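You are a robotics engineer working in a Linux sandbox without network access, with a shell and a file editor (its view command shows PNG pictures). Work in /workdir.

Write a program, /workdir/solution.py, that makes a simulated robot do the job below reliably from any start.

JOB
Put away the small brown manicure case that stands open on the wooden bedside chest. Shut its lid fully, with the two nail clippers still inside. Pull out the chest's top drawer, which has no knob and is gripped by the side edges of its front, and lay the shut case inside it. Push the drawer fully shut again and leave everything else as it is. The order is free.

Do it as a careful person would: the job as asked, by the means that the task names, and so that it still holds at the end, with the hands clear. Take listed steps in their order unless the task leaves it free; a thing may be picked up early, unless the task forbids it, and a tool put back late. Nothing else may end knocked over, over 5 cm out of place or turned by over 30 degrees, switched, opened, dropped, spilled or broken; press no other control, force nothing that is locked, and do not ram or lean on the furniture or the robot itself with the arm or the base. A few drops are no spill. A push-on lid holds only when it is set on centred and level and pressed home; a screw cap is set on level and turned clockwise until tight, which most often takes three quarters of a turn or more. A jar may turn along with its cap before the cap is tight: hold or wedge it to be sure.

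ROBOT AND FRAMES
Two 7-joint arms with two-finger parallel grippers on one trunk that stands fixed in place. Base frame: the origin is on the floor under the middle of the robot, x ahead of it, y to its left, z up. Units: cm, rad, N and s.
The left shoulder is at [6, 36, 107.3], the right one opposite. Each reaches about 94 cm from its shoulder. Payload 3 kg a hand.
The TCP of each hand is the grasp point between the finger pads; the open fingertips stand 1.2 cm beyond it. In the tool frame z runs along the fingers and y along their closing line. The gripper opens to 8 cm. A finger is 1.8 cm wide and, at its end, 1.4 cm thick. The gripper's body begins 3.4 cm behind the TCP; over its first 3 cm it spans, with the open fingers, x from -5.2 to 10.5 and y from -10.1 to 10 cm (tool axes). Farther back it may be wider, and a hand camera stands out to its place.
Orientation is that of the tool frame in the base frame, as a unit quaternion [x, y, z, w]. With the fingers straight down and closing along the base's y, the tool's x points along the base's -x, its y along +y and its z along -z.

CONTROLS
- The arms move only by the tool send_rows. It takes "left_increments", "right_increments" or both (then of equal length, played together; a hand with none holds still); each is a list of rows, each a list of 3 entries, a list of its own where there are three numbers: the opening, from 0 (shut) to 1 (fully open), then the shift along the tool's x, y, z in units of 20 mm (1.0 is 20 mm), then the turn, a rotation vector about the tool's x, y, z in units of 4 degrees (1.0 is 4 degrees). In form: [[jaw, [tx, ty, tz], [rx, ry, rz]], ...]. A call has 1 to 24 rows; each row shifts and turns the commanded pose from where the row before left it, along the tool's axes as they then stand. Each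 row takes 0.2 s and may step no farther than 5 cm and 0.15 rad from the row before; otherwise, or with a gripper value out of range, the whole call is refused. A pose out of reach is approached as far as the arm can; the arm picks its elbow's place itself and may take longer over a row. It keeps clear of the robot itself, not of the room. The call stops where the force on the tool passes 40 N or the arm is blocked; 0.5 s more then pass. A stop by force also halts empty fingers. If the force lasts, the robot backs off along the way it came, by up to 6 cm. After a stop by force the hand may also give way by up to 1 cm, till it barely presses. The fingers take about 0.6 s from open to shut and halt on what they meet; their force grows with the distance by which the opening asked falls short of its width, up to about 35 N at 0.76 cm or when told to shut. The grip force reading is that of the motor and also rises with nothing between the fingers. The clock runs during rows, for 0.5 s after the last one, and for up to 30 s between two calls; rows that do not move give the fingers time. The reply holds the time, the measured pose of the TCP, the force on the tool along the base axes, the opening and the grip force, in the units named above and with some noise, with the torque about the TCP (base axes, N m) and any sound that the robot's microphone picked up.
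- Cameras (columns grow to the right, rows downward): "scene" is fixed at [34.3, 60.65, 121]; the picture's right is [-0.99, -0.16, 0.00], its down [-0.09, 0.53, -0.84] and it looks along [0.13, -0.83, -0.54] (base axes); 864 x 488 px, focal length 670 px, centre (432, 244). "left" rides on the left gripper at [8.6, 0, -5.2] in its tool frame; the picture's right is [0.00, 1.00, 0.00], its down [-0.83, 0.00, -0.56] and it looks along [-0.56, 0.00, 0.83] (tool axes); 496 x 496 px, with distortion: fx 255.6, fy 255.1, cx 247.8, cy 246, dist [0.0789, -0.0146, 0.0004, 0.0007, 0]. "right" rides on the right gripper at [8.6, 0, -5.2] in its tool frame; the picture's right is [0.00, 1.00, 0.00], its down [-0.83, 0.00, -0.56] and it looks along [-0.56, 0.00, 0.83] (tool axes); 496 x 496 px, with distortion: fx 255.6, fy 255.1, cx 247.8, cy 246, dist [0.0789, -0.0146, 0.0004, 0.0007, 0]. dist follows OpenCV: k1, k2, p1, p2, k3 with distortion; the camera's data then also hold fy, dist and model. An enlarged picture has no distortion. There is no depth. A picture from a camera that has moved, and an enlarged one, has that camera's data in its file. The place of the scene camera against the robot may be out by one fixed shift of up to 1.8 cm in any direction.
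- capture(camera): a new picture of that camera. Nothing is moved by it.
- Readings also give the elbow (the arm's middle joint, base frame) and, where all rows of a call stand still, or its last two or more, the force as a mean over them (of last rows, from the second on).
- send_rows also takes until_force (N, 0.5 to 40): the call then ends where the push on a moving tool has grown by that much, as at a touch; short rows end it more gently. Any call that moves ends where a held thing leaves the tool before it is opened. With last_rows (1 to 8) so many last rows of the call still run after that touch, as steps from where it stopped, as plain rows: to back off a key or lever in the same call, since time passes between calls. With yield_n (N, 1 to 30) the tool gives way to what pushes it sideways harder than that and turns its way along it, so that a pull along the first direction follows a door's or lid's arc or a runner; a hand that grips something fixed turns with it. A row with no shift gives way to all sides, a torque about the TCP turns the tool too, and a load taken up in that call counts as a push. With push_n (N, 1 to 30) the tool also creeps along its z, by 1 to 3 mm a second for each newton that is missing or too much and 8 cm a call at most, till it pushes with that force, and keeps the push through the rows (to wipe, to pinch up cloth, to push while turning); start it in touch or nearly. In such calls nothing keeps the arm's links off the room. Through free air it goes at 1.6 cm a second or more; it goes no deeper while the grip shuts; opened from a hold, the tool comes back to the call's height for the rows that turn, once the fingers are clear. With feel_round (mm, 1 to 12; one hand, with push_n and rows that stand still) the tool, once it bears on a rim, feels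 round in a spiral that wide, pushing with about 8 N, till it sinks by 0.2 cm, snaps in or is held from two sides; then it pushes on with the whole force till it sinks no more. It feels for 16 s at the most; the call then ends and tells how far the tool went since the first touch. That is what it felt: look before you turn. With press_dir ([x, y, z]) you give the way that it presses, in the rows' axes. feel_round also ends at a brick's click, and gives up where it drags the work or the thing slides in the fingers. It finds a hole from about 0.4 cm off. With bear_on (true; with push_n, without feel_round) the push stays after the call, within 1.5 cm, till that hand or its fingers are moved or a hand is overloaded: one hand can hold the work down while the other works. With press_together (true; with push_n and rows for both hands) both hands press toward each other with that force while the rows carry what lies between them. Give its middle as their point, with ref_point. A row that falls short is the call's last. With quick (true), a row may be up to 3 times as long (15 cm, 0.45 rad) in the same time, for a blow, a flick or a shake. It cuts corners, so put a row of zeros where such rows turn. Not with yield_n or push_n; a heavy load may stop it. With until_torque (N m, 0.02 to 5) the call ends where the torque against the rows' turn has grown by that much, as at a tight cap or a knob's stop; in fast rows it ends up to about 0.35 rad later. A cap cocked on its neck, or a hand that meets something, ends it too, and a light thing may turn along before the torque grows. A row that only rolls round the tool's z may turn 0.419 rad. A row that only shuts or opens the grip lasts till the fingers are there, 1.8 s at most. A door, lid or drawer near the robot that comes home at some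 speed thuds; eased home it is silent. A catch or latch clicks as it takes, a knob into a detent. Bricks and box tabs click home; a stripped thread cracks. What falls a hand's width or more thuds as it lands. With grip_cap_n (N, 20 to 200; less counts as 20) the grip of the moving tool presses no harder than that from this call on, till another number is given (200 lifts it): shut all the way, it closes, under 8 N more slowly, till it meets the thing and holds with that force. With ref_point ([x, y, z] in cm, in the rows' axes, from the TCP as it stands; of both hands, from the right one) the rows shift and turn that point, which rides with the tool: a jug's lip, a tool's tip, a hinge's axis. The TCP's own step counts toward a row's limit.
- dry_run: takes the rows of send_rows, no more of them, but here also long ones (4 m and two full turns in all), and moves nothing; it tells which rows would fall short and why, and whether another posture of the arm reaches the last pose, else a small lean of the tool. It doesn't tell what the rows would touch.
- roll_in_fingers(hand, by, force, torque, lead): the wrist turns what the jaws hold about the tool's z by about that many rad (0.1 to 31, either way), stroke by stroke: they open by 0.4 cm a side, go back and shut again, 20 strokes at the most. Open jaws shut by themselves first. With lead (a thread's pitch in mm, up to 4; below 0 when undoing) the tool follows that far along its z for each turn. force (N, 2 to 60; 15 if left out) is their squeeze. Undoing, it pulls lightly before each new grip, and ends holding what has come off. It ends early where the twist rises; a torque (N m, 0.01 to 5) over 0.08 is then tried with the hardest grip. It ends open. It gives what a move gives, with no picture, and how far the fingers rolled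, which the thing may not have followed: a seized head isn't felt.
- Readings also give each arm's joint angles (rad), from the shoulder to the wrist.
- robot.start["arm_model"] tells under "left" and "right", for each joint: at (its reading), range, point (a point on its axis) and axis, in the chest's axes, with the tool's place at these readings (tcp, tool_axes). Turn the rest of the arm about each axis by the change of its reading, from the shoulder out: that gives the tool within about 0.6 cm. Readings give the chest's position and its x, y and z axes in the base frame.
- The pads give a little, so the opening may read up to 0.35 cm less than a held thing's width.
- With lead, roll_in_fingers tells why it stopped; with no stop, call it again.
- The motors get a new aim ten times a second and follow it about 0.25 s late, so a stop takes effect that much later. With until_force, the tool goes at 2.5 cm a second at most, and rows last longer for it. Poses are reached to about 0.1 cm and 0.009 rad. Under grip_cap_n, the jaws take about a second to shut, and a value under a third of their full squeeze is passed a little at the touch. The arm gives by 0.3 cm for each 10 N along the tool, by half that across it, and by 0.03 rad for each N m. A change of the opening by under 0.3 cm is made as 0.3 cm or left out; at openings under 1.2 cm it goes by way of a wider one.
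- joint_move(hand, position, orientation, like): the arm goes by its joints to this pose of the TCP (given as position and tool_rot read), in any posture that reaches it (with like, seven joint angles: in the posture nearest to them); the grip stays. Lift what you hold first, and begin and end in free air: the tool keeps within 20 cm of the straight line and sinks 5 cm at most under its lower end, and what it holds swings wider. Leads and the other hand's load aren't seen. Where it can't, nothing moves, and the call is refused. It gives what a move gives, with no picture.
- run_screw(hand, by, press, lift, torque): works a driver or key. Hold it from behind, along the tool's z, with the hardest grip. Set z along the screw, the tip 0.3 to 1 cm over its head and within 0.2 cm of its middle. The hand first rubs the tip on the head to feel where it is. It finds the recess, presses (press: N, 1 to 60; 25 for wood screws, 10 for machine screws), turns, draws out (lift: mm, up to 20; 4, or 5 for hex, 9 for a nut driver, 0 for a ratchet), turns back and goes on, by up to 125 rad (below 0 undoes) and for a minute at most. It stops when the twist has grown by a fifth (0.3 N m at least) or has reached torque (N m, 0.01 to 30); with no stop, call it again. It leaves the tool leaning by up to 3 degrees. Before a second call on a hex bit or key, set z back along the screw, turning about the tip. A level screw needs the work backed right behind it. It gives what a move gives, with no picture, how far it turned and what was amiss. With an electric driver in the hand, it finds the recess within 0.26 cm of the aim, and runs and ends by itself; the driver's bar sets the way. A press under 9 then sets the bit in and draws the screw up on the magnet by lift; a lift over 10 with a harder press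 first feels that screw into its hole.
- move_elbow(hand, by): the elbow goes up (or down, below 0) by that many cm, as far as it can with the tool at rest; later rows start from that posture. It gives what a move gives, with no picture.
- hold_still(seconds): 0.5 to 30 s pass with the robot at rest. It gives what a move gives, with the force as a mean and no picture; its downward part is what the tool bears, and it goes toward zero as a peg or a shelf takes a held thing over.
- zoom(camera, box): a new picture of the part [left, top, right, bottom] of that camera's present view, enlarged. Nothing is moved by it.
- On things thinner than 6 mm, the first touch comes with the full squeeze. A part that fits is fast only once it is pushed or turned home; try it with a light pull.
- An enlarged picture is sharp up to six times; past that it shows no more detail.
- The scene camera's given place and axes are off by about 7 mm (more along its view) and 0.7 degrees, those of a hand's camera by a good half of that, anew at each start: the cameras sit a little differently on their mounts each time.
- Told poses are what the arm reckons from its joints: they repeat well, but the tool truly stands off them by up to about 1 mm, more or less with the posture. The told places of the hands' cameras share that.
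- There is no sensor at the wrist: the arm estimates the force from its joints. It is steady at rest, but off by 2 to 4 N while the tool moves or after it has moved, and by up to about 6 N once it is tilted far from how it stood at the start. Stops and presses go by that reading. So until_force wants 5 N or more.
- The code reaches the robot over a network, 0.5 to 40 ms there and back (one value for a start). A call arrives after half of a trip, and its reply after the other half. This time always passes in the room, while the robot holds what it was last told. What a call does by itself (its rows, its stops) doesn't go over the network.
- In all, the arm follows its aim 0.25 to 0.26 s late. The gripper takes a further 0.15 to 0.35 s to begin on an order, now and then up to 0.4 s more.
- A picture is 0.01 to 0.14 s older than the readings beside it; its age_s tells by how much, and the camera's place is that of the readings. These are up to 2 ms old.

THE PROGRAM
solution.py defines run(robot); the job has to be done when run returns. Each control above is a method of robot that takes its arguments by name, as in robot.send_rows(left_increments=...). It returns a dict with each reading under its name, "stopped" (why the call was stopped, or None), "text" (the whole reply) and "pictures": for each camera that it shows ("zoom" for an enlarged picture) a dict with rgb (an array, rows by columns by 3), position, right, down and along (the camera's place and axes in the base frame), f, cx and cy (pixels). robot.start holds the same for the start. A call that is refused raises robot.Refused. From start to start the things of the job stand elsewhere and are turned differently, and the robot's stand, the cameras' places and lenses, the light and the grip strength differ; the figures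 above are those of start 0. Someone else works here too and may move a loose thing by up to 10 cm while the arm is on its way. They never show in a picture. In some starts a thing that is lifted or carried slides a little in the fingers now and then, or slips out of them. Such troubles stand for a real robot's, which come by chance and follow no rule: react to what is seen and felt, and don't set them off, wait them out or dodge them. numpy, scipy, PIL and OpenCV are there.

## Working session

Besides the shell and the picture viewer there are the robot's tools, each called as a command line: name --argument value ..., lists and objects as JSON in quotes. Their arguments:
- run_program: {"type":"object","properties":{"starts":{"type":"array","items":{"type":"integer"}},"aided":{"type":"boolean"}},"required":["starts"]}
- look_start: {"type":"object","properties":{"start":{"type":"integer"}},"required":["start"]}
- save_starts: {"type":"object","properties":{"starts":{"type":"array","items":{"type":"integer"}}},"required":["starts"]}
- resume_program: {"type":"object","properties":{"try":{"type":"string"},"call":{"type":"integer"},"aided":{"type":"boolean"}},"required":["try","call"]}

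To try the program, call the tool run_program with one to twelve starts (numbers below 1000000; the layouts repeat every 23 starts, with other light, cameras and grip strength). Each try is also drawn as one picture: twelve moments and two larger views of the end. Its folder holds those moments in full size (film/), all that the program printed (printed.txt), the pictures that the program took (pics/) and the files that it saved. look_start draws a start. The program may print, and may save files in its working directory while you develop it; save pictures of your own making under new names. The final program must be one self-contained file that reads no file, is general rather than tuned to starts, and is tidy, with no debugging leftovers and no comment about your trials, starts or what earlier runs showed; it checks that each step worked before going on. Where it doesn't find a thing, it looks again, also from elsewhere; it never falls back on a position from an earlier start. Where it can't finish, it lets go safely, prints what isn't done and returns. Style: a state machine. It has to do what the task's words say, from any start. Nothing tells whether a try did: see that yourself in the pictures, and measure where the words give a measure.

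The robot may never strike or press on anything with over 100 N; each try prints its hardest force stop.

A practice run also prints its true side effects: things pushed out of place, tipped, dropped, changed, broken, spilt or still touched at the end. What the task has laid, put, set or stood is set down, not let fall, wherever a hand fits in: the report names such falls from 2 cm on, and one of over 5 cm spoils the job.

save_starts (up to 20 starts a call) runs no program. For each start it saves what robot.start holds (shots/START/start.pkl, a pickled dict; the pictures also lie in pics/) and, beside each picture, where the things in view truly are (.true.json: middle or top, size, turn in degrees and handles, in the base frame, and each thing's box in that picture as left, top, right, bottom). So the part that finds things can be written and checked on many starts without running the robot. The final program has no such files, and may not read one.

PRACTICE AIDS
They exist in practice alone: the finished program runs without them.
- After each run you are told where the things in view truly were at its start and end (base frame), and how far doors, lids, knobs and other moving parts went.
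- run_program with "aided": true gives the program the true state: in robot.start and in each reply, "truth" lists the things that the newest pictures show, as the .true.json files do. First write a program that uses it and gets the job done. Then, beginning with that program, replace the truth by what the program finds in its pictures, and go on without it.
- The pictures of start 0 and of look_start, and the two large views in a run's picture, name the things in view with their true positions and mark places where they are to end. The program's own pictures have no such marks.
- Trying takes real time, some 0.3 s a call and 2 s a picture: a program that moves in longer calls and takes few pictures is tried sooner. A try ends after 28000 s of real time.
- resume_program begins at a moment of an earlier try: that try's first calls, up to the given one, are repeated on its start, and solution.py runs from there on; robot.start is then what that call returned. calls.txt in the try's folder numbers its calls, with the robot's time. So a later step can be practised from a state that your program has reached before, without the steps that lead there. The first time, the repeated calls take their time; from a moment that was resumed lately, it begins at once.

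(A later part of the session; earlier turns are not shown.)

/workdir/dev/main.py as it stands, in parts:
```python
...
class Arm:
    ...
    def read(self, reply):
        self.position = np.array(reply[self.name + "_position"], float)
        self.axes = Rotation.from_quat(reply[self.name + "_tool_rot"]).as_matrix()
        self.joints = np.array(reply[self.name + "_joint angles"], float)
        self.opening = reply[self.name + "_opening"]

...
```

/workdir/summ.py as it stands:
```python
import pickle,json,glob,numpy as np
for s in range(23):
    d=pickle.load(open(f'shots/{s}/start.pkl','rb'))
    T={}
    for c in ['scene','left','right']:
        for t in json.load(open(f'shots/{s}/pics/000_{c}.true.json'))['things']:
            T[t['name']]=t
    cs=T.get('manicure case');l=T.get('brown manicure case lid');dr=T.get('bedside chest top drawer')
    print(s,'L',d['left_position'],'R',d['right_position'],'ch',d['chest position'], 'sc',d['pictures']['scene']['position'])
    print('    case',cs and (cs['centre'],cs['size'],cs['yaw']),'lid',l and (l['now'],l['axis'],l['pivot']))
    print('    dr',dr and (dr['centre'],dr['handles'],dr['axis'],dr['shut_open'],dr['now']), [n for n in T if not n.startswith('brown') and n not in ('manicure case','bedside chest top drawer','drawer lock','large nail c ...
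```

```bash
cd /workdir/dev; python summ.py 025; cat ../runs/025_start700/log.txt | cut -c1-210
```

```text
025_start309 L10 SiLiOOiPYiDF t 155.9 iou 0.93 lid 84.8,84.8,0.6,0.0,0.6 err  ['click'] z 45.82 cal 0.69 2
025_start604 L6 SiLiOOiPYiDF t 155.0 iou 0.94 lid 84.2,83.7,2.9,2.3,3.4 err  ['click'] z 45.78 cal 0.69 2
025_start652 L8 SiLiOOiPYiDF t 156.3 iou 0.97 lid 84.8,83.7,0.0,0.0,1.1 err  ['click'] z 46.41 cal 0.75 2
025_start700 L10 SiLiOOiPYiDF t 156.9 iou 0.93 lid 85.9,84.8,0.0,0.0,0.0 err  ['click'] z 45.82 cal 0.73 2
025_start701 L11 SiLiOOiPYiDF t 160.7 iou 0.95 lid 84.8,83.7,0.6,0.0,0.0 err  ['click'] z 45.91 cal 0.72 2
025_start702 L12 SiLiOOiPYiDF t 161.1 iou 0.96 lid 84.2,84.2,3.4,3.4,0.0 err  ['click'] z 45.83 cal 0.69 2
  CAL 0.73 [-0.26 -0.14 -0.25]
  CAL 0.78 [ 0.04  0.27 -0.01]
STATE survey
1 t 3.5 left 11  [44.01, 35.91, 92.3] F [-0.1, -0.4, -0.1] o 7.99 q [ 0.08 -0.24 -0.09  2.77 -0.04  0.6   0.03] el [  7.  37. 140.] 
2 t 6.3 right 11  [72.25, -20.81, 83.17] F [1.0, 0.8, -0.1] o 7.99 q [ 0.39  0.72 -0.19  1.67  0.18  0.77  1.1 ] el [ 31. -27. 126.] 
3 capture right
4 t 11.3 right 22  [72.31, -20.88, 83.14] F [0.8, -0.3, 0.9] o 7.99 q [-0.    0.73  0.26  1.67 -0.25  0.77 -1.05] el [ 33. -34. 126.] 
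5 capture right
  CHEST n=2 59.75 3.30 0.09 [63. 55. 27. 31.  0.  0.] 
  CASE n=2 67.32 -20.78 yaw 100.3 lid 85.9 z 59.1 iou 0.946  (0.3s)
STATE inspect
6 t 14.5 right 7  [67.34, -20.77, 73.17] F [0.5, -0.2, 0.9] o 7.99 q [ 0.13  0.81  0.12  1.83 -0.17  0.52 -0.49] el [ 34. -31. 123.] 
7 capture right
8 t 17.5 right 12  [67.35, -20.79, 73.18] F [0.2, 0.3, 0.8] o 7.99 q [ 0.35  0.81 -0.1   1.83  0.15  0.51  0.5 ] el [ 33. -27. 123.] 
9 capture right
  CASE n=2 67.38 -20.99 yaw 99.1 lid 84.8 z 59.1 iou 0.932  (0.3s)
STATE shut_lid
10 t 19.8 right 7  [67.41, -20.98, 73.18] F [0.0, 0.7, 0.5] o 7.99 q [ 0.23  0.8   0.01  1.83 -0.01  0.51  0.01] el [ 34. -29. 123.] 
11 capture right
  CASE n=1 67.36 -21.04 yaw 99.7 lid 84.8 z 59.1 iou 0.967  (0.0s)
12 t 21.4 right 5  [68.54, -27.76, 70.33] F [1.2, 0.9, 0.1] o 0.0 q [ 0.12  0.87  0.01  1.8  -0.01  0.47 -0.1 ] el [ 35. -32. 121.] 
13 t 26.8 right 24 {'until_force': 9} [67.41, -21.28, 64.94] F [-0.3, -0.3, 0.4] o 0.0 q [ 0.23  1.    0.    1.71 -0.01  0.43  0.  ] el [ 36. -29. 117.] 
14 t 28.1 right 4 {'until_force': 9} [67.18, -20.08, 63.95] F [1.0, 0.1, 0.0] o 0.0 q [ 0.25  1.03  0.    1.69 -0.01  0.42  0.02] el [ 36. -28. 116.] 
15 t 31.1 right 13 {'until_force': 10} [67.2, -20.13, 62.36] F [-0.9, -0.5, 1.8] o 0.0 q [ 0.25  1.07  0.    1.66 -0.01  0.41  0.02] el [ 37. -28. 115.] ['heard: click', 'stopped in row 12 (right hand): the for
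16 t 31.9 right 1  [67.21, -20.13, 65.36] F [1.1, 1.0, 1.1] o 0.0 q [ 0.25  0.99  0.    1.72 -0.01  0.43  0.02] el [ 36. -28. 118.] 
STATE inspect
17 t 34.3 right 9  [67.38, -21.0, 73.12] F [1.5, -0.2, 0.6] o 7.97 q [ 0.12  0.81  0.12  1.83 -0.17  0.51 -0.48] el [ 34. -32. 123.] 
18 capture right
19 t 37.3 right 12  [67.33, -20.97, 73.15] F [0.1, 0.4, -0.1] o 7.97 q [ 0.34  0.81 -0.1   1.83  0.15  0.51  0.5 ] el [ 33. -27. 123.] 
20 capture right
  CASE n=2 67.37 -21.17 yaw 100.0 lid 0.0 z 59.1 iou 0.969  (0.4s)
STATE open_drawer
21 t 40.7 right 12  [43.8, -36.0, 92.19] F [0.1, 0.0, 1.2] o 7.97 q [ 0.17 -0.24 -0.19  2.78 -0.07  0.6   0.06] el [  6. -38. 140.] 
22 t 41.5 right 1  [44.04, -36.01, 92.32] F [0.2, 0.8, 0.5] o 7.97 q [ 0.17 -0.24 -0.18  2.77 -0.08  0.61  0.06] el [  7. -37. 140.] 
23 t 46.2 left 21  [62.37, 6.32, 56.92] F [0.1, 0.2, 1.2] o 7.99 q [ 0.1   1.3   0.36  1.51  1.05  0.39 -2.39] el [ 38.  30. 108.] 
24 capture left
  CHEST n=1 59.63 3.29 0.09 [ 0.  0.  0.  6. 56.  0.] 
25 t 48.4 left 8  [60.69, 5.43, 54.89] F [-1.0, -0.5, -0.5] o 2.77 q [ 0.12  1.35  0.37  1.49  1.09  0.37 -2.42] el [ 38.  29. 107.] 
26 t 53.0 left 19 {'until_force': 7} [60.72, 3.09, 54.91] F [-1.4, 0.3, -0.6] o 2.77 q [ 0.16  1.37  0.38  1.46  1.08  0.36 -2.38] el [ 38.  28. 106.] ['stopped in row 19 (left hand): the force on the tool chan
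27 t 53.7 left 1  [60.66, 3.21, 54.91] F [-0.9, -1.2, -0.6] o 2.77 q [ 0.15  1.37  0.38  1.46  1.08  0.36 -2.4 ] el [ 38.  28. 106.] 
28 t 55.6 left 1 {'grip_cap_n': 20.0} [60.72, 3.23, 54.94] F [2.2, -2.0, -0.5] o 1.69 q [ 0.15  1.36  0.38  1.46  1.07  0.36 -2.39] el [ 38.  28. 106.] 
29 t 57.3 left 6  [59.29, 3.22, 54.94] F [1.8, 0.3, -0.3] o 1.69 q [ 0.13  1.35  0.41  1.51  1.1   0.32 -2.44] el [ 38.  29. 107.] 
30 t 59.1 left 6  [53.51, 3.25, 54.95] F [3.0, 0.0, 0.7] o 1.69 q [ 0.02  1.35  0.55  1.67  1.22  0.17 -2.66] el [ 38.  31. 107.] 
31 t 60.6 left 1 {'grip_cap_n': 200.0} [53.5, 3.25, 54.94] F [-0.9, 0.0, 0.7] o 2.81 q [ 0.02  1.35  0.55  1.67  1.22  0.17 -2.66] el [ 38.  31. 107.] 
32 t 62.0 left 4  [53.47, 6.32, 54.95] F [-1.0, -1.4, 0.0] o 2.81 q [-0.05  1.33  0.55  1.72  1.22  0.18 -2.7 ] el [ 38.  33. 108.] 
STATE open_drawer
33 t 65.9 left 17  [54.96, 5.76, 58.26] F [-0.3, -1.6, -0.1] o 7.99 q [ 0.76  1.11 -0.14  1.79  0.5   0.27 -1.37] el [ 30.  15. 114.] 
34 t 67.9 left 7  [53.5, 5.07, 56.11] F [-0.4, -0.3, 0.3] o 2.77 q [ 0.76  1.16 -0.13  1.77  0.5   0.23 -1.35] el [ 30.  14. 112.] 
35 t 71.6 left 16 {'until_force': 7} [53.5, 2.63, 56.13] F [-1.0, -0.3, -0.9] o 2.77 q [ 0.81  1.18 -0.14  1.72  0.49  0.27 -1.3 ] el [ 29.  14. 112.] 
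36 t 72.9 left 1 {'grip_cap_n': 20.0} [53.5, 2.63, 56.13] F [-1.0, -0.5, -0.7] o 1.69 q [ 0.81  1.18 -0.14  1.72  0.49  0.27 -1.3 ] el [ 29.  14. 112.] 
37 t 75.5 left 10  [44.68, 2.61, 56.14] F [3.5, -1.7, 0.8] o 1.69 q [ 0.86  1.1  -0.06  1.97  0.57  0.09 -1.3 ] el [ 27.  12. 114.] 
38 t 77.8 left 9  [35.87, 2.63, 56.14] F [3.1, 0.3, 3.8] o 1.69 q [ 0.9   1.06  0.05  2.15  0.6  -0.09 -1.25] el [ 25.  11. 116.] 
39 t 79.4 left 1 {'grip_cap_n': 200.0} [35.87, 2.63, 56.14] F [-0.9, -1.0, -0.3] o 2.81 q [ 0.9   1.06  0.05  2.15  0.6  -0.08 -1.25] el [ 25.  11. 116.] 
40 t 80.7 left 4  [35.61, 5.81, 55.97] F [-1.2, -1.7, 0.8] o 2.81 q [ 0.8   1.06  0.1   2.22  0.57 -0.16 -1.29] el [ 28.  13. 116.] 
STATE inspect
41 t 85.3 left 20  [43.92, 36.07, 92.14] F [0.5, -1.6, -0.6] o 7.97 q [ 0.82 -0.35 -0.9   2.76 -0.46  0.65  0.32] el [  7.  45. 139.] 
42 t 86.0 left 1  [44.05, 35.91, 92.28] F [0.1, -1.2, -0.4] o 7.97 q [ 0.83 -0.35 -0.89  2.75 -0.45  0.67  0.32] el [  7.  45. 139.] 
43 t 89.0 right 12  [67.29, -21.22, 73.0] F [0.9, 0.0, 0.1] o 7.97 q [ 0.22  0.8   0.02  1.83 -0.03  0.5  -0.58] el [ 34. -30. 123.] 
44 capture right
45 t 91.9 right 12  [67.4, -21.22, 73.08] F [1.9, 0.0, -0.4] o 7.97 q [ 0.44  0.82 -0.2   1.82  0.28  0.53  0.42] el [ 33. -25. 123.] 
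46 capture right
  CASE n=2 67.43 -21.17 yaw 99.5 lid 0.0 z 59.1 iou 0.964  (0.3s)
STATE pick_case
47 t 94.4 right 8  [65.36, -21.64, 68.65] F [0.6, -0.1, 0.5] o 7.97 q [ 0.33  0.87 -0.08  1.86  0.14  0.41 -0.02] el [ 34. -27. 121.] 
48 capture right
  CASE n=1 67.43 -21.12 yaw 99.5 lid 0.0 z 59.1 iou 0.983  (0.0s)
49 t 95.8 right 4  [65.32, -21.52, 64.2] F [1.0, -0.7, 1.1] o 7.97 q [ 0.32  0.99 -0.07  1.79  0.15  0.37 -0.02] el [ 36. -27. 118.] 
50 t 98.1 right 9 {'until_force': 8} [65.36, -21.58, 60.62] F [0.5, -0.6, 0.7] o 7.97 q [ 0.31  1.09 -0.06  1.72  0.15  0.34 -0.02] el [ 36. -27. 115.] 
51 t 99.9 right 1 {'grip_cap_n': 200.0} [65.37, -21.59, 60.62] F [0.5, -0.5, 0.9] o 5.96 q [ 0.31  1.09 -0.06  1.72  0.15  0.34 -0.02] el [ 36. -27. 115.] 
STATE lay_case
52 t 101.2 right 4  [65.31, -21.6, 63.15] F [1.4, 1.3, 0.1] o 5.96 q [ 0.33  1.02 -0.08  1.77  0.18  0.36 -0.04] el [ 36. -26. 117.] 
53 t 103.6 right 9  [48.64, -20.83, 63.19] F [1.6, 1.0, -1.2] o 5.96 q [ 0.4   0.84  0.    2.32  0.3  -0.01  0.09] el [ 33. -25. 122.] 
54 t 105.5 right 7  [48.65, -20.94, 50.81] F [0.8, 0.8, 0.1] o 5.96 q [ 0.36  1.22  0.03  2.03  0.28 -0.11  0.09] el [ 36. -24. 110.] 
55 t 110.6 right 24 {'until_force': 7} [48.64, -20.89, 45.82] F [0.8, -1.4, 0.4] o 5.96 q [ 0.37  1.37  0.03  1.88  0.27 -0.11  0.1 ] el [ 36. -24. 106.] ['stopped in row 23 (right hand): the force on the tool 
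56 t 111.7 right 1 {'grip_cap_n': 200.0} [48.63, -20.89, 45.81] F [0.9, -1.2, 0.3] o 7.96 q [ 0.36  1.37  0.03  1.88  0.27 -0.11  0.1 ] el [ 36. -24. 106.] 
57 t 112.9 right 3  [48.62, -20.9, 48.85] F [0.5, 0.6, 1.1] o 7.96 q [ 0.36  1.28  0.03  1.97  0.27 -0.11  0.09] el [ 36. -24. 109.] 
STATE inspect
58 t 116.6 right 16  [50.81, -20.76, 73.07] F [1.1, 0.3, 0.2] o 7.96 q [ 0.27  0.55  0.04  2.41 -0.09  0.19 -0.53] el [ 29. -29. 130.] 
59 capture right
60 t 119.6 right 12  [50.83, -20.73, 73.1] F [0.7, -0.6, -0.6] o 7.96 q [ 0.51  0.55 -0.12  2.4   0.34  0.21  0.34] el [ 27. -25. 130.] 
61 capture right
  CASE n=2 50.65 -20.90 yaw 90.8 lid 0.0 z 44.3 iou 0.959  (0.4s)
STATE shut_drawer
  PLAN [-0.03, -0.01, -0.01, 0.05, -1.0, -0.0, 0.14, 0.22] ('right', 'lean 0', 'slack 0.22', None) (0.4s)
62 t 125.8 right 24  [34.72, -5.63, 73.17] F [0.4, 0.4, -0.7] o 7.96 q [ 0.56  0.49  0.13  2.55 -0.58  0.12 -1.08] el [ 24. -23. 131.] 
63 t 128.5 right 11  [31.66, -2.69, 61.11] F [1.0, 0.2, 0.3] o 7.96 q [ 0.79  0.9  -0.05  2.27 -1.02 -0.05 -1.36] el [ 27. -15. 120.] 
64 t 130.0 right 1 {'grip_cap_n': 200.0} [31.69, -2.72, 61.13] F [1.1, -0.2, 0.4] o 0.0 q [ 0.79  0.9  -0.05  2.27 -1.02 -0.05 -1.36] el [ 27. -15. 120.] 
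65 t 132.8 right 6 {'until_force': 10} [31.7, -2.73, 55.64] F [0.9, 0.4, -0.6] o 0.0 q [ 0.87  1.08 -0.12  2.14 -1.01 -0.13 -1.31] el [ 27. -12. 115.] 
66 t 135.7 right 12 {'until_force': 18} [35.05, -2.68, 55.6] F [-3.2, 1.0, 1.9] o 0.0 q [ 0.72  1.08 -0.03  2.08 -1.02 -0.04 -1.42] el [ 30. -15. 115.] 
67 t 141.1 right 24 {'until_force': 18} [46.99, -2.72, 55.58] F [-4.0, 0.2, -1.0] o 0.0 q [ 1.17  1.28 -0.54  1.9  -0.88 -0.29 -1.21] el [ 22.  -8. 110.] 
68 t 146.0 right 22 {'until_force': 18} [57.85, -2.77, 55.48] F [-4.4, -1.4, 0.5] o 0.0 q [ 0.69  1.26 -0.21  1.6  -0.98  0.01 -1.51] el [ 32. -17. 109.] 
69 t 151.1 right 24 {'until_force': 12} [58.79, -2.75, 55.53] F [-3.8, -0.3, 0.3] o 0.0 q [ 0.64  1.27 -0.17  1.58 -0.97  0.04 -1.55] el [ 33. -18. 109.] ['stopped in row 23 (right hand): the force on the tool 
70 t 153.7 right 14 {'until_force': 12} [58.78, -2.7, 55.56] F [-2.6, -0.9, -0.6] o 0.0 q [ 0.65  1.27 -0.18  1.58 -0.98  0.04 -1.55] el [ 33. -17. 109.] ['stopped in row 10 (right hand): the force on the tool 
71 t 154.8 right 3  [56.37, -2.72, 55.54] F [-0.1, -0.6, 0.2] o 0.0 q [ 0.74  1.25 -0.26  1.64 -1.   -0.03 -1.45] el [ 31. -16. 110.] 
STATE finish
72 t 156.9 right 8  [56.22, -2.87, 81.14] F [-1.0, -0.3, 0.3] o 7.97 q [ 0.48  0.53  0.06  2.13 -0.87  0.27 -1.79] el [ 26. -25. 130.] 
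```

View /workdir/runs/025_start309/film.png

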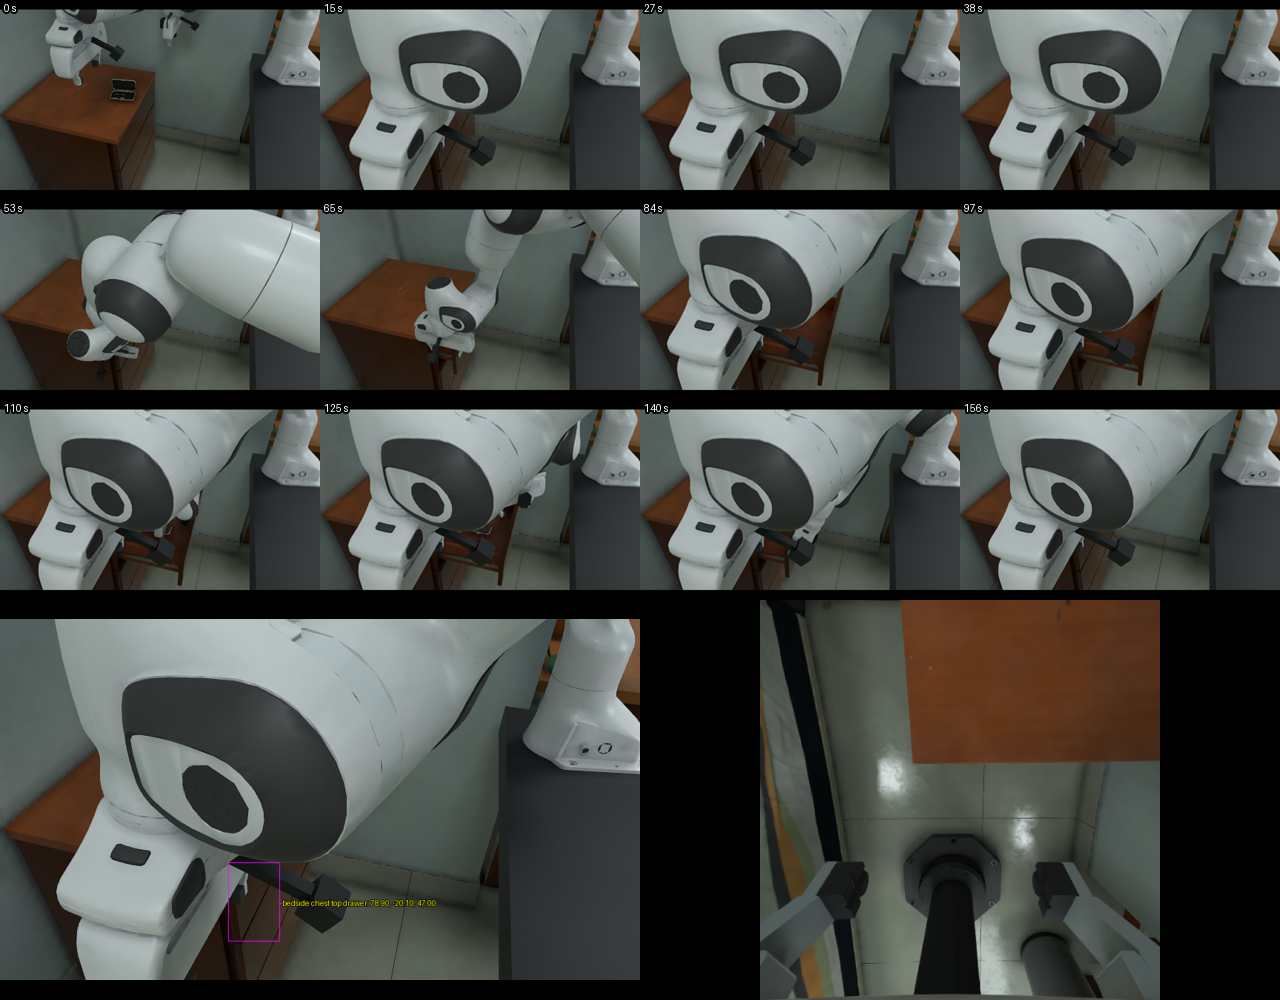

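```bash
cd /workdir/dev; sed -n '/STATE pick_case/,/STATE shut_drawer/p' ../runs/025_start652/log.txt | cut -c1-300; cat ../runs/025_start652/printed.txt; python summ.py 021 015 013 | cut -c1-170
```

```text
STATE pick_case
  PLAN [0.12, 0.21] ('left', 'lean 0', 'slack 0.21', array([ 0.82,  0.8 , -0.42,  1.67,  0.43,  0.77,  1.05])) (0.2s)
47 t 94.0 left 3  [68.7, 8.32, 81.05] F [2.7, 0.9, -0.6] o 8.02 q [-0.37  1.16  1.04  1.56 -1.09  1.09 -0.05] el [ 37.  40. 116.] 
48 t 97.3 left 0 JOINT [67.09, 6.69, 81.12] like [ 0.82  0.8  -0.42  1.67  0.43  0.77  1.05] q [ 0.8   0.79 -0.4   1.67  0.41  0.77  1.06] []
49 t 98.6 left 4  [67.16, 6.74, 68.72] F [2.5, 0.8, 0.4] o 8.02 q [ 0.72  1.05 -0.31  1.54  0.47  0.62  1.03] el [ 31.  17. 116.] 
50 capture left
  CASE n=1 68.69 8.23 yaw 139.1 lid 0.0 z 59.1 iou 0.987  (0.0s)
51 t 100.0 left 4  [67.32, 6.58, 64.15] F [1.1, 0.9, 0.1] o 8.02 q [ 0.7   1.17 -0.28  1.44  0.47  0.6   1.04] el [ 32.  17. 112.] 
52 t 102.3 left 9 {'until_force': 8} [67.33, 6.63, 60.64] F [-0.2, 1.0, -1.2] o 8.02 q [ 0.68  1.26 -0.27  1.36  0.47  0.58  1.05] el [ 33.  17. 109.] 
53 t 103.9 left 1 {'grip_cap_n': 200.0} [67.32, 6.65, 60.62] F [-0.2, 0.8, -0.9] o 5.93 q [ 0.68  1.26 -0.27  1.36  0.47  0.58  1.05] el [ 33.  17. 109.] 
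STATE lay_case
54 t 105.2 left 4  [67.34, 6.59, 63.12] F [1.3, 2.1, -1.1] o 5.93 q [ 0.69  1.19 -0.28  1.42  0.47  0.59  1.05] el [ 32.  17. 112.] 
55 t 107.3 left 8  [53.67, 1.67, 63.1] F [2.0, 2.1, -0.7] o 5.93 q [ 0.89  1.01 -0.22  1.84  0.55  0.36  1.04] el [ 27.  13. 117.] 
56 t 109.2 left 7  [53.69, 1.64, 50.81] F [0.4, 2.9, 0.3] o 5.93 q [ 0.83  1.35 -0.15  1.54  0.55  0.3   1.05] el [ 29.  13. 106.] 
57 t 113.9 left 24 {'until_force': 7} [53.78, 1.64, 46.41] F [1.1, 1.5, -0.1] o 5.93 q [ 0.82  1.5  -0.16  1.38  0.53  0.3   1.09] el [ 29.  13. 102.] ['stopped in row 21 (left hand): the force on the tool changed by as much as was asked; the commanded pose now l']
58 t 115.0 left 1 {'grip_cap_n': 200.0} [53.69, 1.67, 46.41] F [2.4, 2.6, 0.2] o 8.02 q [ 0.82  1.49 -0.16  1.39  0.54  0.3   1.08] el [ 29.  13. 102.] 
59 t 116.1 left 3  [53.69, 1.67, 49.37] F [0.6, 1.3, -1.0] o 8.02 q [ 0.83  1.4  -0.16  1.49  0.54  0.29  1.07] el [ 29.  13. 105.] 
STATE inspect
60 t 119.6 left 15  [55.25, 3.25, 73.09] F [0.6, 0.2, -0.1] o 8.02 q [ 0.76  0.74 -0.15  1.99  0.25  0.44  0.42] el [ 27.  18. 125.] 
61 capture left
62 t 122.8 left 13  [55.25, 3.26, 73.07] F [0.5, 2.5, -2.1] o 8.02 q [ 0.52  0.73  0.06  2.   -0.08  0.41 -0.55] el [ 29.  22. 125.] 
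63 capture left
  CASE n=2 55.03 3.02 yaw 135.7 lid 1.1 z 44.3 iou 0.973  (0.4s)
STATE shut_drawer
The shut case lies in the shut drawer.
013_start46 L0 SiLiOOiPYiDF t 157.6 iou 0.93 lid 85.4,84.8,0.0,0.6,0.0 err [0.37, 0.34, 1.4, 2.0]  back 0.18 right -0.51 yaw 0.50 ['click'] z 45.94 cal 0.73 2
013_start47 L1 SiLiOOiPYiDF t 153.5 iou 0.94 lid 84.2,84.2,0.0,0.0,0.0 err [0.21, 0.26, 1.5, 2.0]  back -0.13 right -1.31 yaw 0.45 ['click', 'thud'] z 45.87 cal 0.75 2
013_start51 L5 SiLiOOiPYiDF t 154.8 iou 0.85 lid 84.2,85.4,2.3,1.1,0.0 err [0.1, 0.3, 1.0, 1.3]  back -0.01 right -1.08 yaw -0.69 ['click'] z 45.85 cal 0.65 2
013_start52 L6 SiLiOOiPYiDF t 155.6 iou 0.90 lid 81.9,82.5,4.0,4.6,2.3 err [0.19, 0.11, 1.3, 3.6]  back -0.07 right -0.53 yaw -0.23 ['click'] z 45.92 cal 0.80 2
013_start53 L7 SiLiOOiPYiDF t 150.8 iou 0.93 lid 82.5,80.8,0.0,0.0,0.0 err [0.27, 0.29, 2.8, 4.3]  back 0.05 right -0.53 yaw 0.72 ['click'] z 45.97 cal 0.64 2
013_start54 L8 SiLiOOiPYiDF t 158.3 iou 0.98 lid 84.8,83.7,1.1,0.0,0.0 err [0.15, 0.13, 0.2, 1.4]  back 0.06 right -0.48 yaw 0.20 ['click'] z 45.86 cal 0.71 2
013_start55 L9 SiLiOOiPYiDF t 156.7 iou 0.95 lid 82.5,82.5,0.0,0.0,0.0 err [0.17, 0.08, 1.1, 2.6]  back 0.08 right -1.11 yaw -0.85 ['click', 'thud'] z 45.87 cal 0.63 3
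013_start56 L10 SiLiOOiPYiDF t 147.8 iou 0.92 lid 83.7,84.8,1.1,0.0,0.0 err [0.23, 0.12, 1.1, 2.0]  back 0.01 right -0.53 yaw -0.15 ['click'] z 45.76 cal 0.70 2
013_start60 L14 SiLiOOiPYiDF t 150.4 iou 0.92 lid 85.9,84.8,0.0,1.1,1.1 err [0.26, 0.13, 0.8, 1.0]  back 0.06 right -0.14 yaw -0.22 ['click'] z 45.87 cal 0.76 2
013_start63 L17 SiLiOOiPYiDF t 159.0 iou 0.92 lid 83.7,85.9,0.0,0.0,0.0 err [0.35, 0.2, 1.5, 3.1]  back -0.26 right -1.06 yaw -0.20 ['click'] z 45.84 cal 0.75 2
015_start200 L16 SiLiOOiPYiDF t 158.4 iou 0.95 lid 84.8,85.4,2.3,1.1,0.0 err  ['click'] z 45.9 cal 0.76 2
015_start201 L17 SiLiOOiPYiDF t 157.4 iou 0.90 lid 84.8,85.4,0.0,1.1,0.0 err  ['click'] z 46.0 cal 0.70 2
015_start202 L18 SiLiOOiPYiDF t 159.5 iou 0.94 lid 84.8,88.2,2.3,2.3,4.0 err  ['click'] z 45.82 cal 0.72 2
015_start203 L19 SiLiOOiPYiDF t 153.2 iou 0.88 lid 83.7,84.8,2.9,0.0,0.0 err  ['click', 'thud'] z 45.84 cal 0.74 2
015_start204 L20 SiLiOOiPYiDF t 155.7 iou 0.92 lid 84.8,83.1,4.0,2.9,4.6 err  ['click'] z 45.77 cal 0.79 2
015_start205 L21 SiLiOOiPYiDF t 158.0 iou 0.93 lid 81.4,83.7,0.0,1.7,0.0 err  ['click', 'thud'] z 45.89 cal 0.58 4
015_start206 L22 SiLiOOiPYiDF t 153.0 iou 0.94 lid 82.5,83.7,0.0,0.0,0.6 err  ['click'] z 45.9 cal 0.73 2
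015_start207 L0 SiLiOOiPYiDF t 156.3 iou 0.92 lid 84.8,84.8,2.3,1.7,4.6 err  ['click'] z 45.9 cal 0.77 2
015_start208 L1 SiLiOOiPYiDF t 153.4 iou 0.94 lid 84.8,83.1,4.0,4.6,1.1 err  ['click'] z 45.9 cal 0.72 2
015_start209 L2 SiLiOOiPYiLiDF t 179.7 iou 0.91 lid 87.1,83.7,5.2,2.3,5.7,5.7 err  ['click'] z 45.83 cal 0.78 2
015_start210 L3 SiLiOOiPYiDF t 160.7 iou 0.93 lid 84.8,82.5,0.6,2.9,0.0 err  ['click', 'thud'] z 45.96 cal 0.61 3
015_start211 L4 SiLiOOiPYiDF t 155.7 iou 0.94 lid 82.5,84.2,1.1,1.1,0.0 err  ['click', 'thud'] z 45.89 cal 0.69 2
021_start304 L5 SiLiOOiPYiDF t 150.6 iou 0.95 lid 84.8,84.2,1.1,0.6,0.6 err  ['click'] z 45.82 cal 0.66 2
021_start309 L10 SiLiLiLiLiLiLiLiF t 65.1 iou 0.79 lid 76.8,114.6,123.8,114.6,108.9,110.0,107.7,110.0,107.1 err  [] z cal 0.69 2
        EXC Setback('the place is out of reach')
        EXC Setback('the place is out of reach')
        EXC Setback('the place is out of reach')
        EXC Setback('the place is out of reach')
        EXC Setback('the place is out of reach')
        EXC Setback('the place is out of reach')
        EXC Setback('the place is out of reach')
021_start313 L14 SiLiOOiPYiDF t 160.1 iou 0.94 lid 84.8,84.2,0.6,0.6,0.6 err  ['click'] z 45.82 cal 0.68 2
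021_start330 L8 SiLiOOiPYiDF t 157.8 iou 0.97 lid 84.2,83.7,0.0,0.0,0.0 err  ['click', 'thud'] z 45.83 cal 0.75 2
021_start345 L0 SiLiOOiPYiDF t 160.9 iou 0.93 lid 85.4,84.8,0.0,0.0,1.7 err  ['click'] z 46.46 cal 0.75 2
021_start368 L0 SiLiOOiPYiDF t 156.5 iou 0.93 lid 85.9,85.9,2.3,1.1,3.4 err  ['click'] z 45.93 cal 0.68 2
021_start400 L9 SiLiOOiPYiDF t 159.6 iou 0.94 lid 82.5,83.7,2.3,3.4,2.9 err  ['click'] z 45.85 cal 0.67 2
021_start411 L20 SiLiOOiPYiDF t 160.7 iou 0.94 lid 83.7,83.1,0.0,0.0,0.0 err  ['click'] z 45.78 cal 0.72 2
```

```bash
cd /workdir/dev; for r in 021_start330 015_start203 015_start205 015_start210 015_start211 013_start47; do echo $r; grep -B2 -A1 thud ../runs/$r/log.txt | sed -E 's/ q \[[^]]*\] el \[[^]]*\]//' | cut -c1-200; done; python - <<'E'
L=open('/workdir/dev/main.py').read().split('\n')
print(max(map(len,L)),[i+1 for i,l in enumerate(L) if len(l)>120])
import re,collections
src='\n'.join(L); w=collections.Counter(re.findall(r'[A-Za-z_]\w*',src))
import ast
t=ast.parse(src); names=set()
for n in ast.walk(t):
    if isinstance(n,(ast.FunctionDef,ast.ClassDef)): names.add(n.name)
    if isinstance(n,ast.Name) and isinstance(n.ctx,ast.Store): names.add(n.id)
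    if isinstance(n,ast.Attribute) and isinstance(n.ctx,ast.Store): names.add(n.attr)
print([n for n in names if w[n]<2])
E
python -m pyflakes main.py 2>&1 | head
```

```text
021_start330
68 t 141.6 left 24 {'until_force': 18} [53.64, -1.18, 55.56] F [-3.1, -3.9, 0.0] o 0.0 
69 t 146.5 left 22 {'until_force': 18} [61.26, 6.45, 55.61] F [-2.7, -6.0, -0.1] o 0.0 
70 t 151.6 left 24 {'until_force': 12} [61.79, 7.03, 55.6] F [-1.3, -2.0, 0.3] o 0.0 ['heard: thud', 'stopped in row 23 (left hand): the force on the tool changed by as much as was asked; the commande
71 t 154.6 left 19 {'until_force': 12} [61.8, 7.02, 55.61] F [0.2, -1.3, -1.0] o 0.0 ['stopped in row 12 (left hand): the force on the tool changed by as much as was asked; the commanded pose now l']
015_start203
67 t 136.8 left 24 {'until_force': 18} [60.45, 5.87, 55.59] F [-1.9, -2.0, -1.3] o 0.0 
68 t 141.7 left 22 {'until_force': 18} [68.11, 13.46, 55.61] F [-1.9, -2.8, -1.3] o 0.0 
69 t 147.2 left 24 {'until_force': 12} [68.84, 14.17, 55.62] F [-2.3, 0.3, -0.5] o 0.0 ['heard: thud', 'stopped in row 24 (left hand): the force on the tool changed by as much as was asked; the comman
70 t 149.9 left 15 {'until_force': 12} [68.83, 14.18, 55.61] F [-2.3, 1.1, 0.3] o 0.0 ['stopped in row 11 (left hand): the force on the tool changed by as much as was asked; the commanded pose now l']
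015_start205
69 t 142.7 right 24 {'until_force': 18} [51.79, -24.0, 55.57] F [-4.4, 1.4, -1.2] o 0.0 
70 t 147.8 right 23 {'until_force': 18} [63.07, -23.96, 55.61] F [-3.7, 0.6, -1.0] o 0.0 
71 t 152.6 right 24 {'until_force': 12} [63.73, -23.91, 55.61] F [-1.2, 0.4, -0.1] o 0.0 ['heard: thud', 'stopped in row 21 (right hand): the force on the tool changed by as much as was asked; the com
72 t 154.8 right 20 {'until_force': 12} [63.74, -23.89, 55.58] F [-1.0, 1.1, 0.6] o 0.0 ['stopped in row 8 (right hand): the force on the tool changed by as much as was asked; the commanded pose now l
015_start210
70 t 146.1 right 24 {'until_force': 18} [51.72, -24.23, 55.57] F [-2.4, -1.6, -3.0] o 0.0 
71 t 151.2 right 23 {'until_force': 18} [63.08, -24.17, 55.58] F [-3.8, -3.1, -0.8] o 0.0 
72 t 155.4 right 24 {'until_force': 12} [63.75, -24.13, 55.64] F [-1.6, -2.0, 0.5] o 0.0 ['heard: thud', 'stopped in row 19 (right hand): the force on the tool changed by as much as was asked; the com
73 t 157.4 right 19 {'until_force': 12} [63.75, -24.09, 55.65] F [-1.2, -1.9, 0.6] o 0.0 ['stopped in row 7 (right hand): the force on the tool changed by as much as was asked; the commanded pose now 
015_start211
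70 t 141.9 right 24 {'until_force': 18} [51.97, -24.07, 55.58] F [-4.7, 0.6, -1.8] o 0.0 
71 t 147.0 right 23 {'until_force': 18} [63.2, -23.87, 55.6] F [-4.3, 0.0, 0.3] o 0.0 
72 t 150.2 right 24 {'until_force': 12} [63.64, -23.88, 55.63] F [-1.9, 0.2, 0.2] o 0.0 ['heard: thud', 'stopped in row 14 (right hand): the force on the tool changed by as much as was asked; the comm
73 t 152.5 right 24 {'until_force': 12} [63.64, -23.85, 55.64] F [-1.3, 0.7, 0.3] o 0.0 ['stopped in row 9 (right hand): the force on the tool changed by as much as was asked; the commanded pose now l
013_start47
69 t 138.9 left 24 {'until_force': 18} [46.71, -13.32, 55.58] F [-4.4, 1.5, 0.0] o 0.0 
70 t 144.0 left 23 {'until_force': 18} [58.02, -13.25, 55.58] F [-3.9, -2.2, 0.5] o 0.0 
71 t 148.0 left 24 {'until_force': 12} [58.78, -13.21, 55.62] F [-3.1, 2.5, 0.6] o 0.0 ['heard: thud', 'stopped in row 17 (left hand): the force on the tool changed by as much as was asked; the comman
72 t 150.3 left 17 {'until_force': 12} [58.78, -13.23, 55.67] F [-1.5, 1.8, 1.0] o 0.0 ['stopped in row 9 (left hand): the force on the tool changed by as much as was asked; the commanded pose now li'
120 []
[]
python3.13: No module named pyflakes
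```

```bash
cd /workdir/dev; sed -n 66,73p ../runs/021_start330/calls.txt | cut -c1-200; cat > thud.py <<'E'
import numpy as np
from scipy.spatial.transform import Rotation
def run(robot):
    st=robot.start; h='left'
    R=Rotation.from_quat(st[h+'_tool_rot']).as_matrix(); back=np.array([1,1,0])/2**.5; p0=np.array(st[h+'_position'])
    for i in range(14):
        rows=[[0,(back*0.025@R/2).tolist(),[0,0,0]]]*4
        d=robot.send_rows(left_increments=rows,until_force=12)
        print(i,d['time_s'],round((np.array(d[h+'_position'])-p0)@back,2),round(np.array(d[h+'_force'])@back,1),[l for l in d['text'].split('\n') if l.startswith('heard')],d['stopped'] and 'stop')
E
cp thud.py ../solution.py
```

```text
66 133.4 s send_rows
67 136.3 s send_rows
68 141.6 s send_rows
69 146.5 s send_rows
70 151.6 s send_rows
71 154.6 s send_rows
72 155.7 s send_rows
73 157.8 s send_rows
```

resume_program --try "021_start330" --call 69

```text
start 330: the program ran to its end; ended at 165 s after 14 calls; force stops 0; side effects: chest top drawer is still touched; picture: runs/026_start330/film.png
truly, at the start (base frame, cm): brown manicure case lid middle [71.1, 5.8, 63.4], turned to 85.1 degrees (shut 0.0, open 180.0); bedside chest top drawer middle [77.1, 20.4, 47.0], slid to 0.0 (shut 0.0, open 33.0); manicure case middle [68.4, 8.1, 59.6], turned -131.0 degrees; brown set pusher elastic middle [70.9, 6.1, 65.2], slid to -0.0 (shut 0.0, open 0.6); brown set ear pick elastic middle [71.0, 6.1, 64.2], slid to -0.0 (shut 0.0, open 0.6); brown set tweezers elastic middle [71.1, 6.0, 63.0], slid to -0.0 (shut 0.0, open 0.6); brown set file elastic middle [71.1, 6.0, 61.7], slid to -0.0 (shut 0.0, open 0.6); brown set small nail clipper lever middle [70.1, 8.0, 59.8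], turned to -0.0 degrees (shut 0.0, open 174.0); brown case clasp button middle [66.0, 10.2, 59.9], slid to -0.0 (shut 0.0, open 0.2); brown set small nail clipper jaw middle [70.1, 8.1, 59.7], turned to -0.0 degrees (shut 0.0, open 2.0); brown set small clipper elastic middle [70.4, 8.3, 59.7], slid to 0.24 (shut 0.0, open 0.6); brown set large nail clipper lever middle [68.1, 9.8, 59.8], turned to -0.0 degrees (shut 0.0, open 174.0); brown set large nail clipper jaw middle [68.1, 9.9, 59.7], turned to -0.0 degrees (shut 0.0, open 2.0); small nail clipper middle [70.5, 8.4, 59.5], turned -131.0 degrees; brown set spare elastic middle [69.4, 9.2, 59.4], slid to -0.0 (shut 0.0, open 0.6); brown set large clipper elastic middle [68.3, 10.1, 59.7], slid to 0.24 (shut 0.0, open 0.6)
truly, at the end (base frame, cm): brown manicure case lid middle [72.5, 20.4, 46.1], turned to 1.0 degrees (shut 0.0, open 180.0); bedside chest top drawer middle [77.1, 20.4, 47.0], slid to -0.0 (shut 0.0, open 33.0); manicure case middle [72.5, 20.4, 44.8], turned -135.0 degrees; brown set file elastic middle [73.8, 19.4, 45.8], slid to -0.0 (shut 0.0, open 0.6); brown set tweezers elastic middle [72.8, 20.3, 45.9], slid to -0.0 (shut 0.0, open 0.6); brown set ear pick elastic middle [72.0, 21.2, 45.9], slid to -0.0 (shut 0.0, open 0.6); brown set pusher elastic middle [71.3, 21.9, 45.9], slid to -0.0 (shut 0.0, open 0.6); brown case clasp button middle [70.2, 22.7, 45.1], slid to -0.0 (shut 0.0, open 0.2); brown set small nail clipper lever middle [74.1, 20.2, 45.0], turned to -0.0 degrees (shut 0.0, open 174.0); brown set small nail clipper jaw middle [74.1, 20.2, 44.9], turned to -0.0 degrees (shut 0.0, open 2.0); brown set large nail clipper lever middle [72.2, 22.1, 45.0], turned to -0.0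 degrees (shut 0.0, open 174.0); brown set large nail clipper jaw middle [72.3, 22.2, 44.9], turned to -0.0 degrees (shut 0.0, open 2.0); brown set small clipper elastic middle [74.4, 20.5, 44.9], slid to 0.24 (shut 0.0, open 0.6); small nail clipper middle [74.5, 20.6, 44.7], turned -135.0 degrees; brown set spare elastic middle [73.5, 21.4, 44.6], slid to -0.0 (shut 0.0, open 0.6); brown set large clipper elastic middle [72.5, 22.4, 44.9], slid to 0.24 (shut 0.0, open 0.6)
truly, parts that move: brown manicure case lid turns from 0 (shut) to 180 (open) degrees: 85.1 at the start, 0 to 85.1 on the way, 1 at the end; bedside chest top drawer slides from 0 (shut) to 330 (open) mm: 0 at the start, 0 to 247.8 on the way, -0 at the end; brown set pusher elastic slides from 0 (shut) to 6 (open) mm: -0 at the start, -0 to -0 on the way, -0 at the end; brown set ear pick elastic slides from 0 (shut) to 6 (open) mm: -0 at the start, -0 to -0 on the way, -0 at the end; brown set tweezers elastic slides from 0 (shut) to 6 (open) mm: -0 at the start, -0 to -0 on the way, -0 at the end; brown set file elastic slides from 0 (shut) to 6 (open) mm: -0 at the start, -0 to -0 on the way, -0 at the end; brown set small nail clipper lever turns from 0 (shut) to 174 (open) degrees: -0 at the start, -0 to -0 on the way, -0 at the end; brown case clasp button slides from 0 (shut) to 2 (open) mm: -0 at the start, -0 to -0 on the way, -0 at the end
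0 147.8 0.21 -5.2 [] None
1 149.1 0.21 -5.6 [] None
2 150.4 0.22 -5.7 [] None
3 151.7 0.27 -6.7 [] None
4 153.0 0.35 -7.2 [] None
5 154.3 0.42 -7.1 [] None
6 155.6 0.5 -7.1 [] None
7 156.9 0.68 -6.6 ['heard: thud'] None
8 158.2 0.69 -6.4 [] None
9 159.5 0.75 -8.3 [] None
10 160.8 0.75 -9.1 [] None
11 162.1 0.78 -10.8 [] None
12 163.4 0.78 -12.9 [] None
13 164.7 0.78 -14.8 [] None
```

```bash
cd /workdir/dev; cp main.py ../solution.py; md5sum ../solution.py; grep -n -i -E "debug|trial|start [0-9]|open\(|pickle|truth" ../solution.py
```

```text
a75f3af34cc667fc76ce6e7cdf3e2b4a  ../solution.py
```

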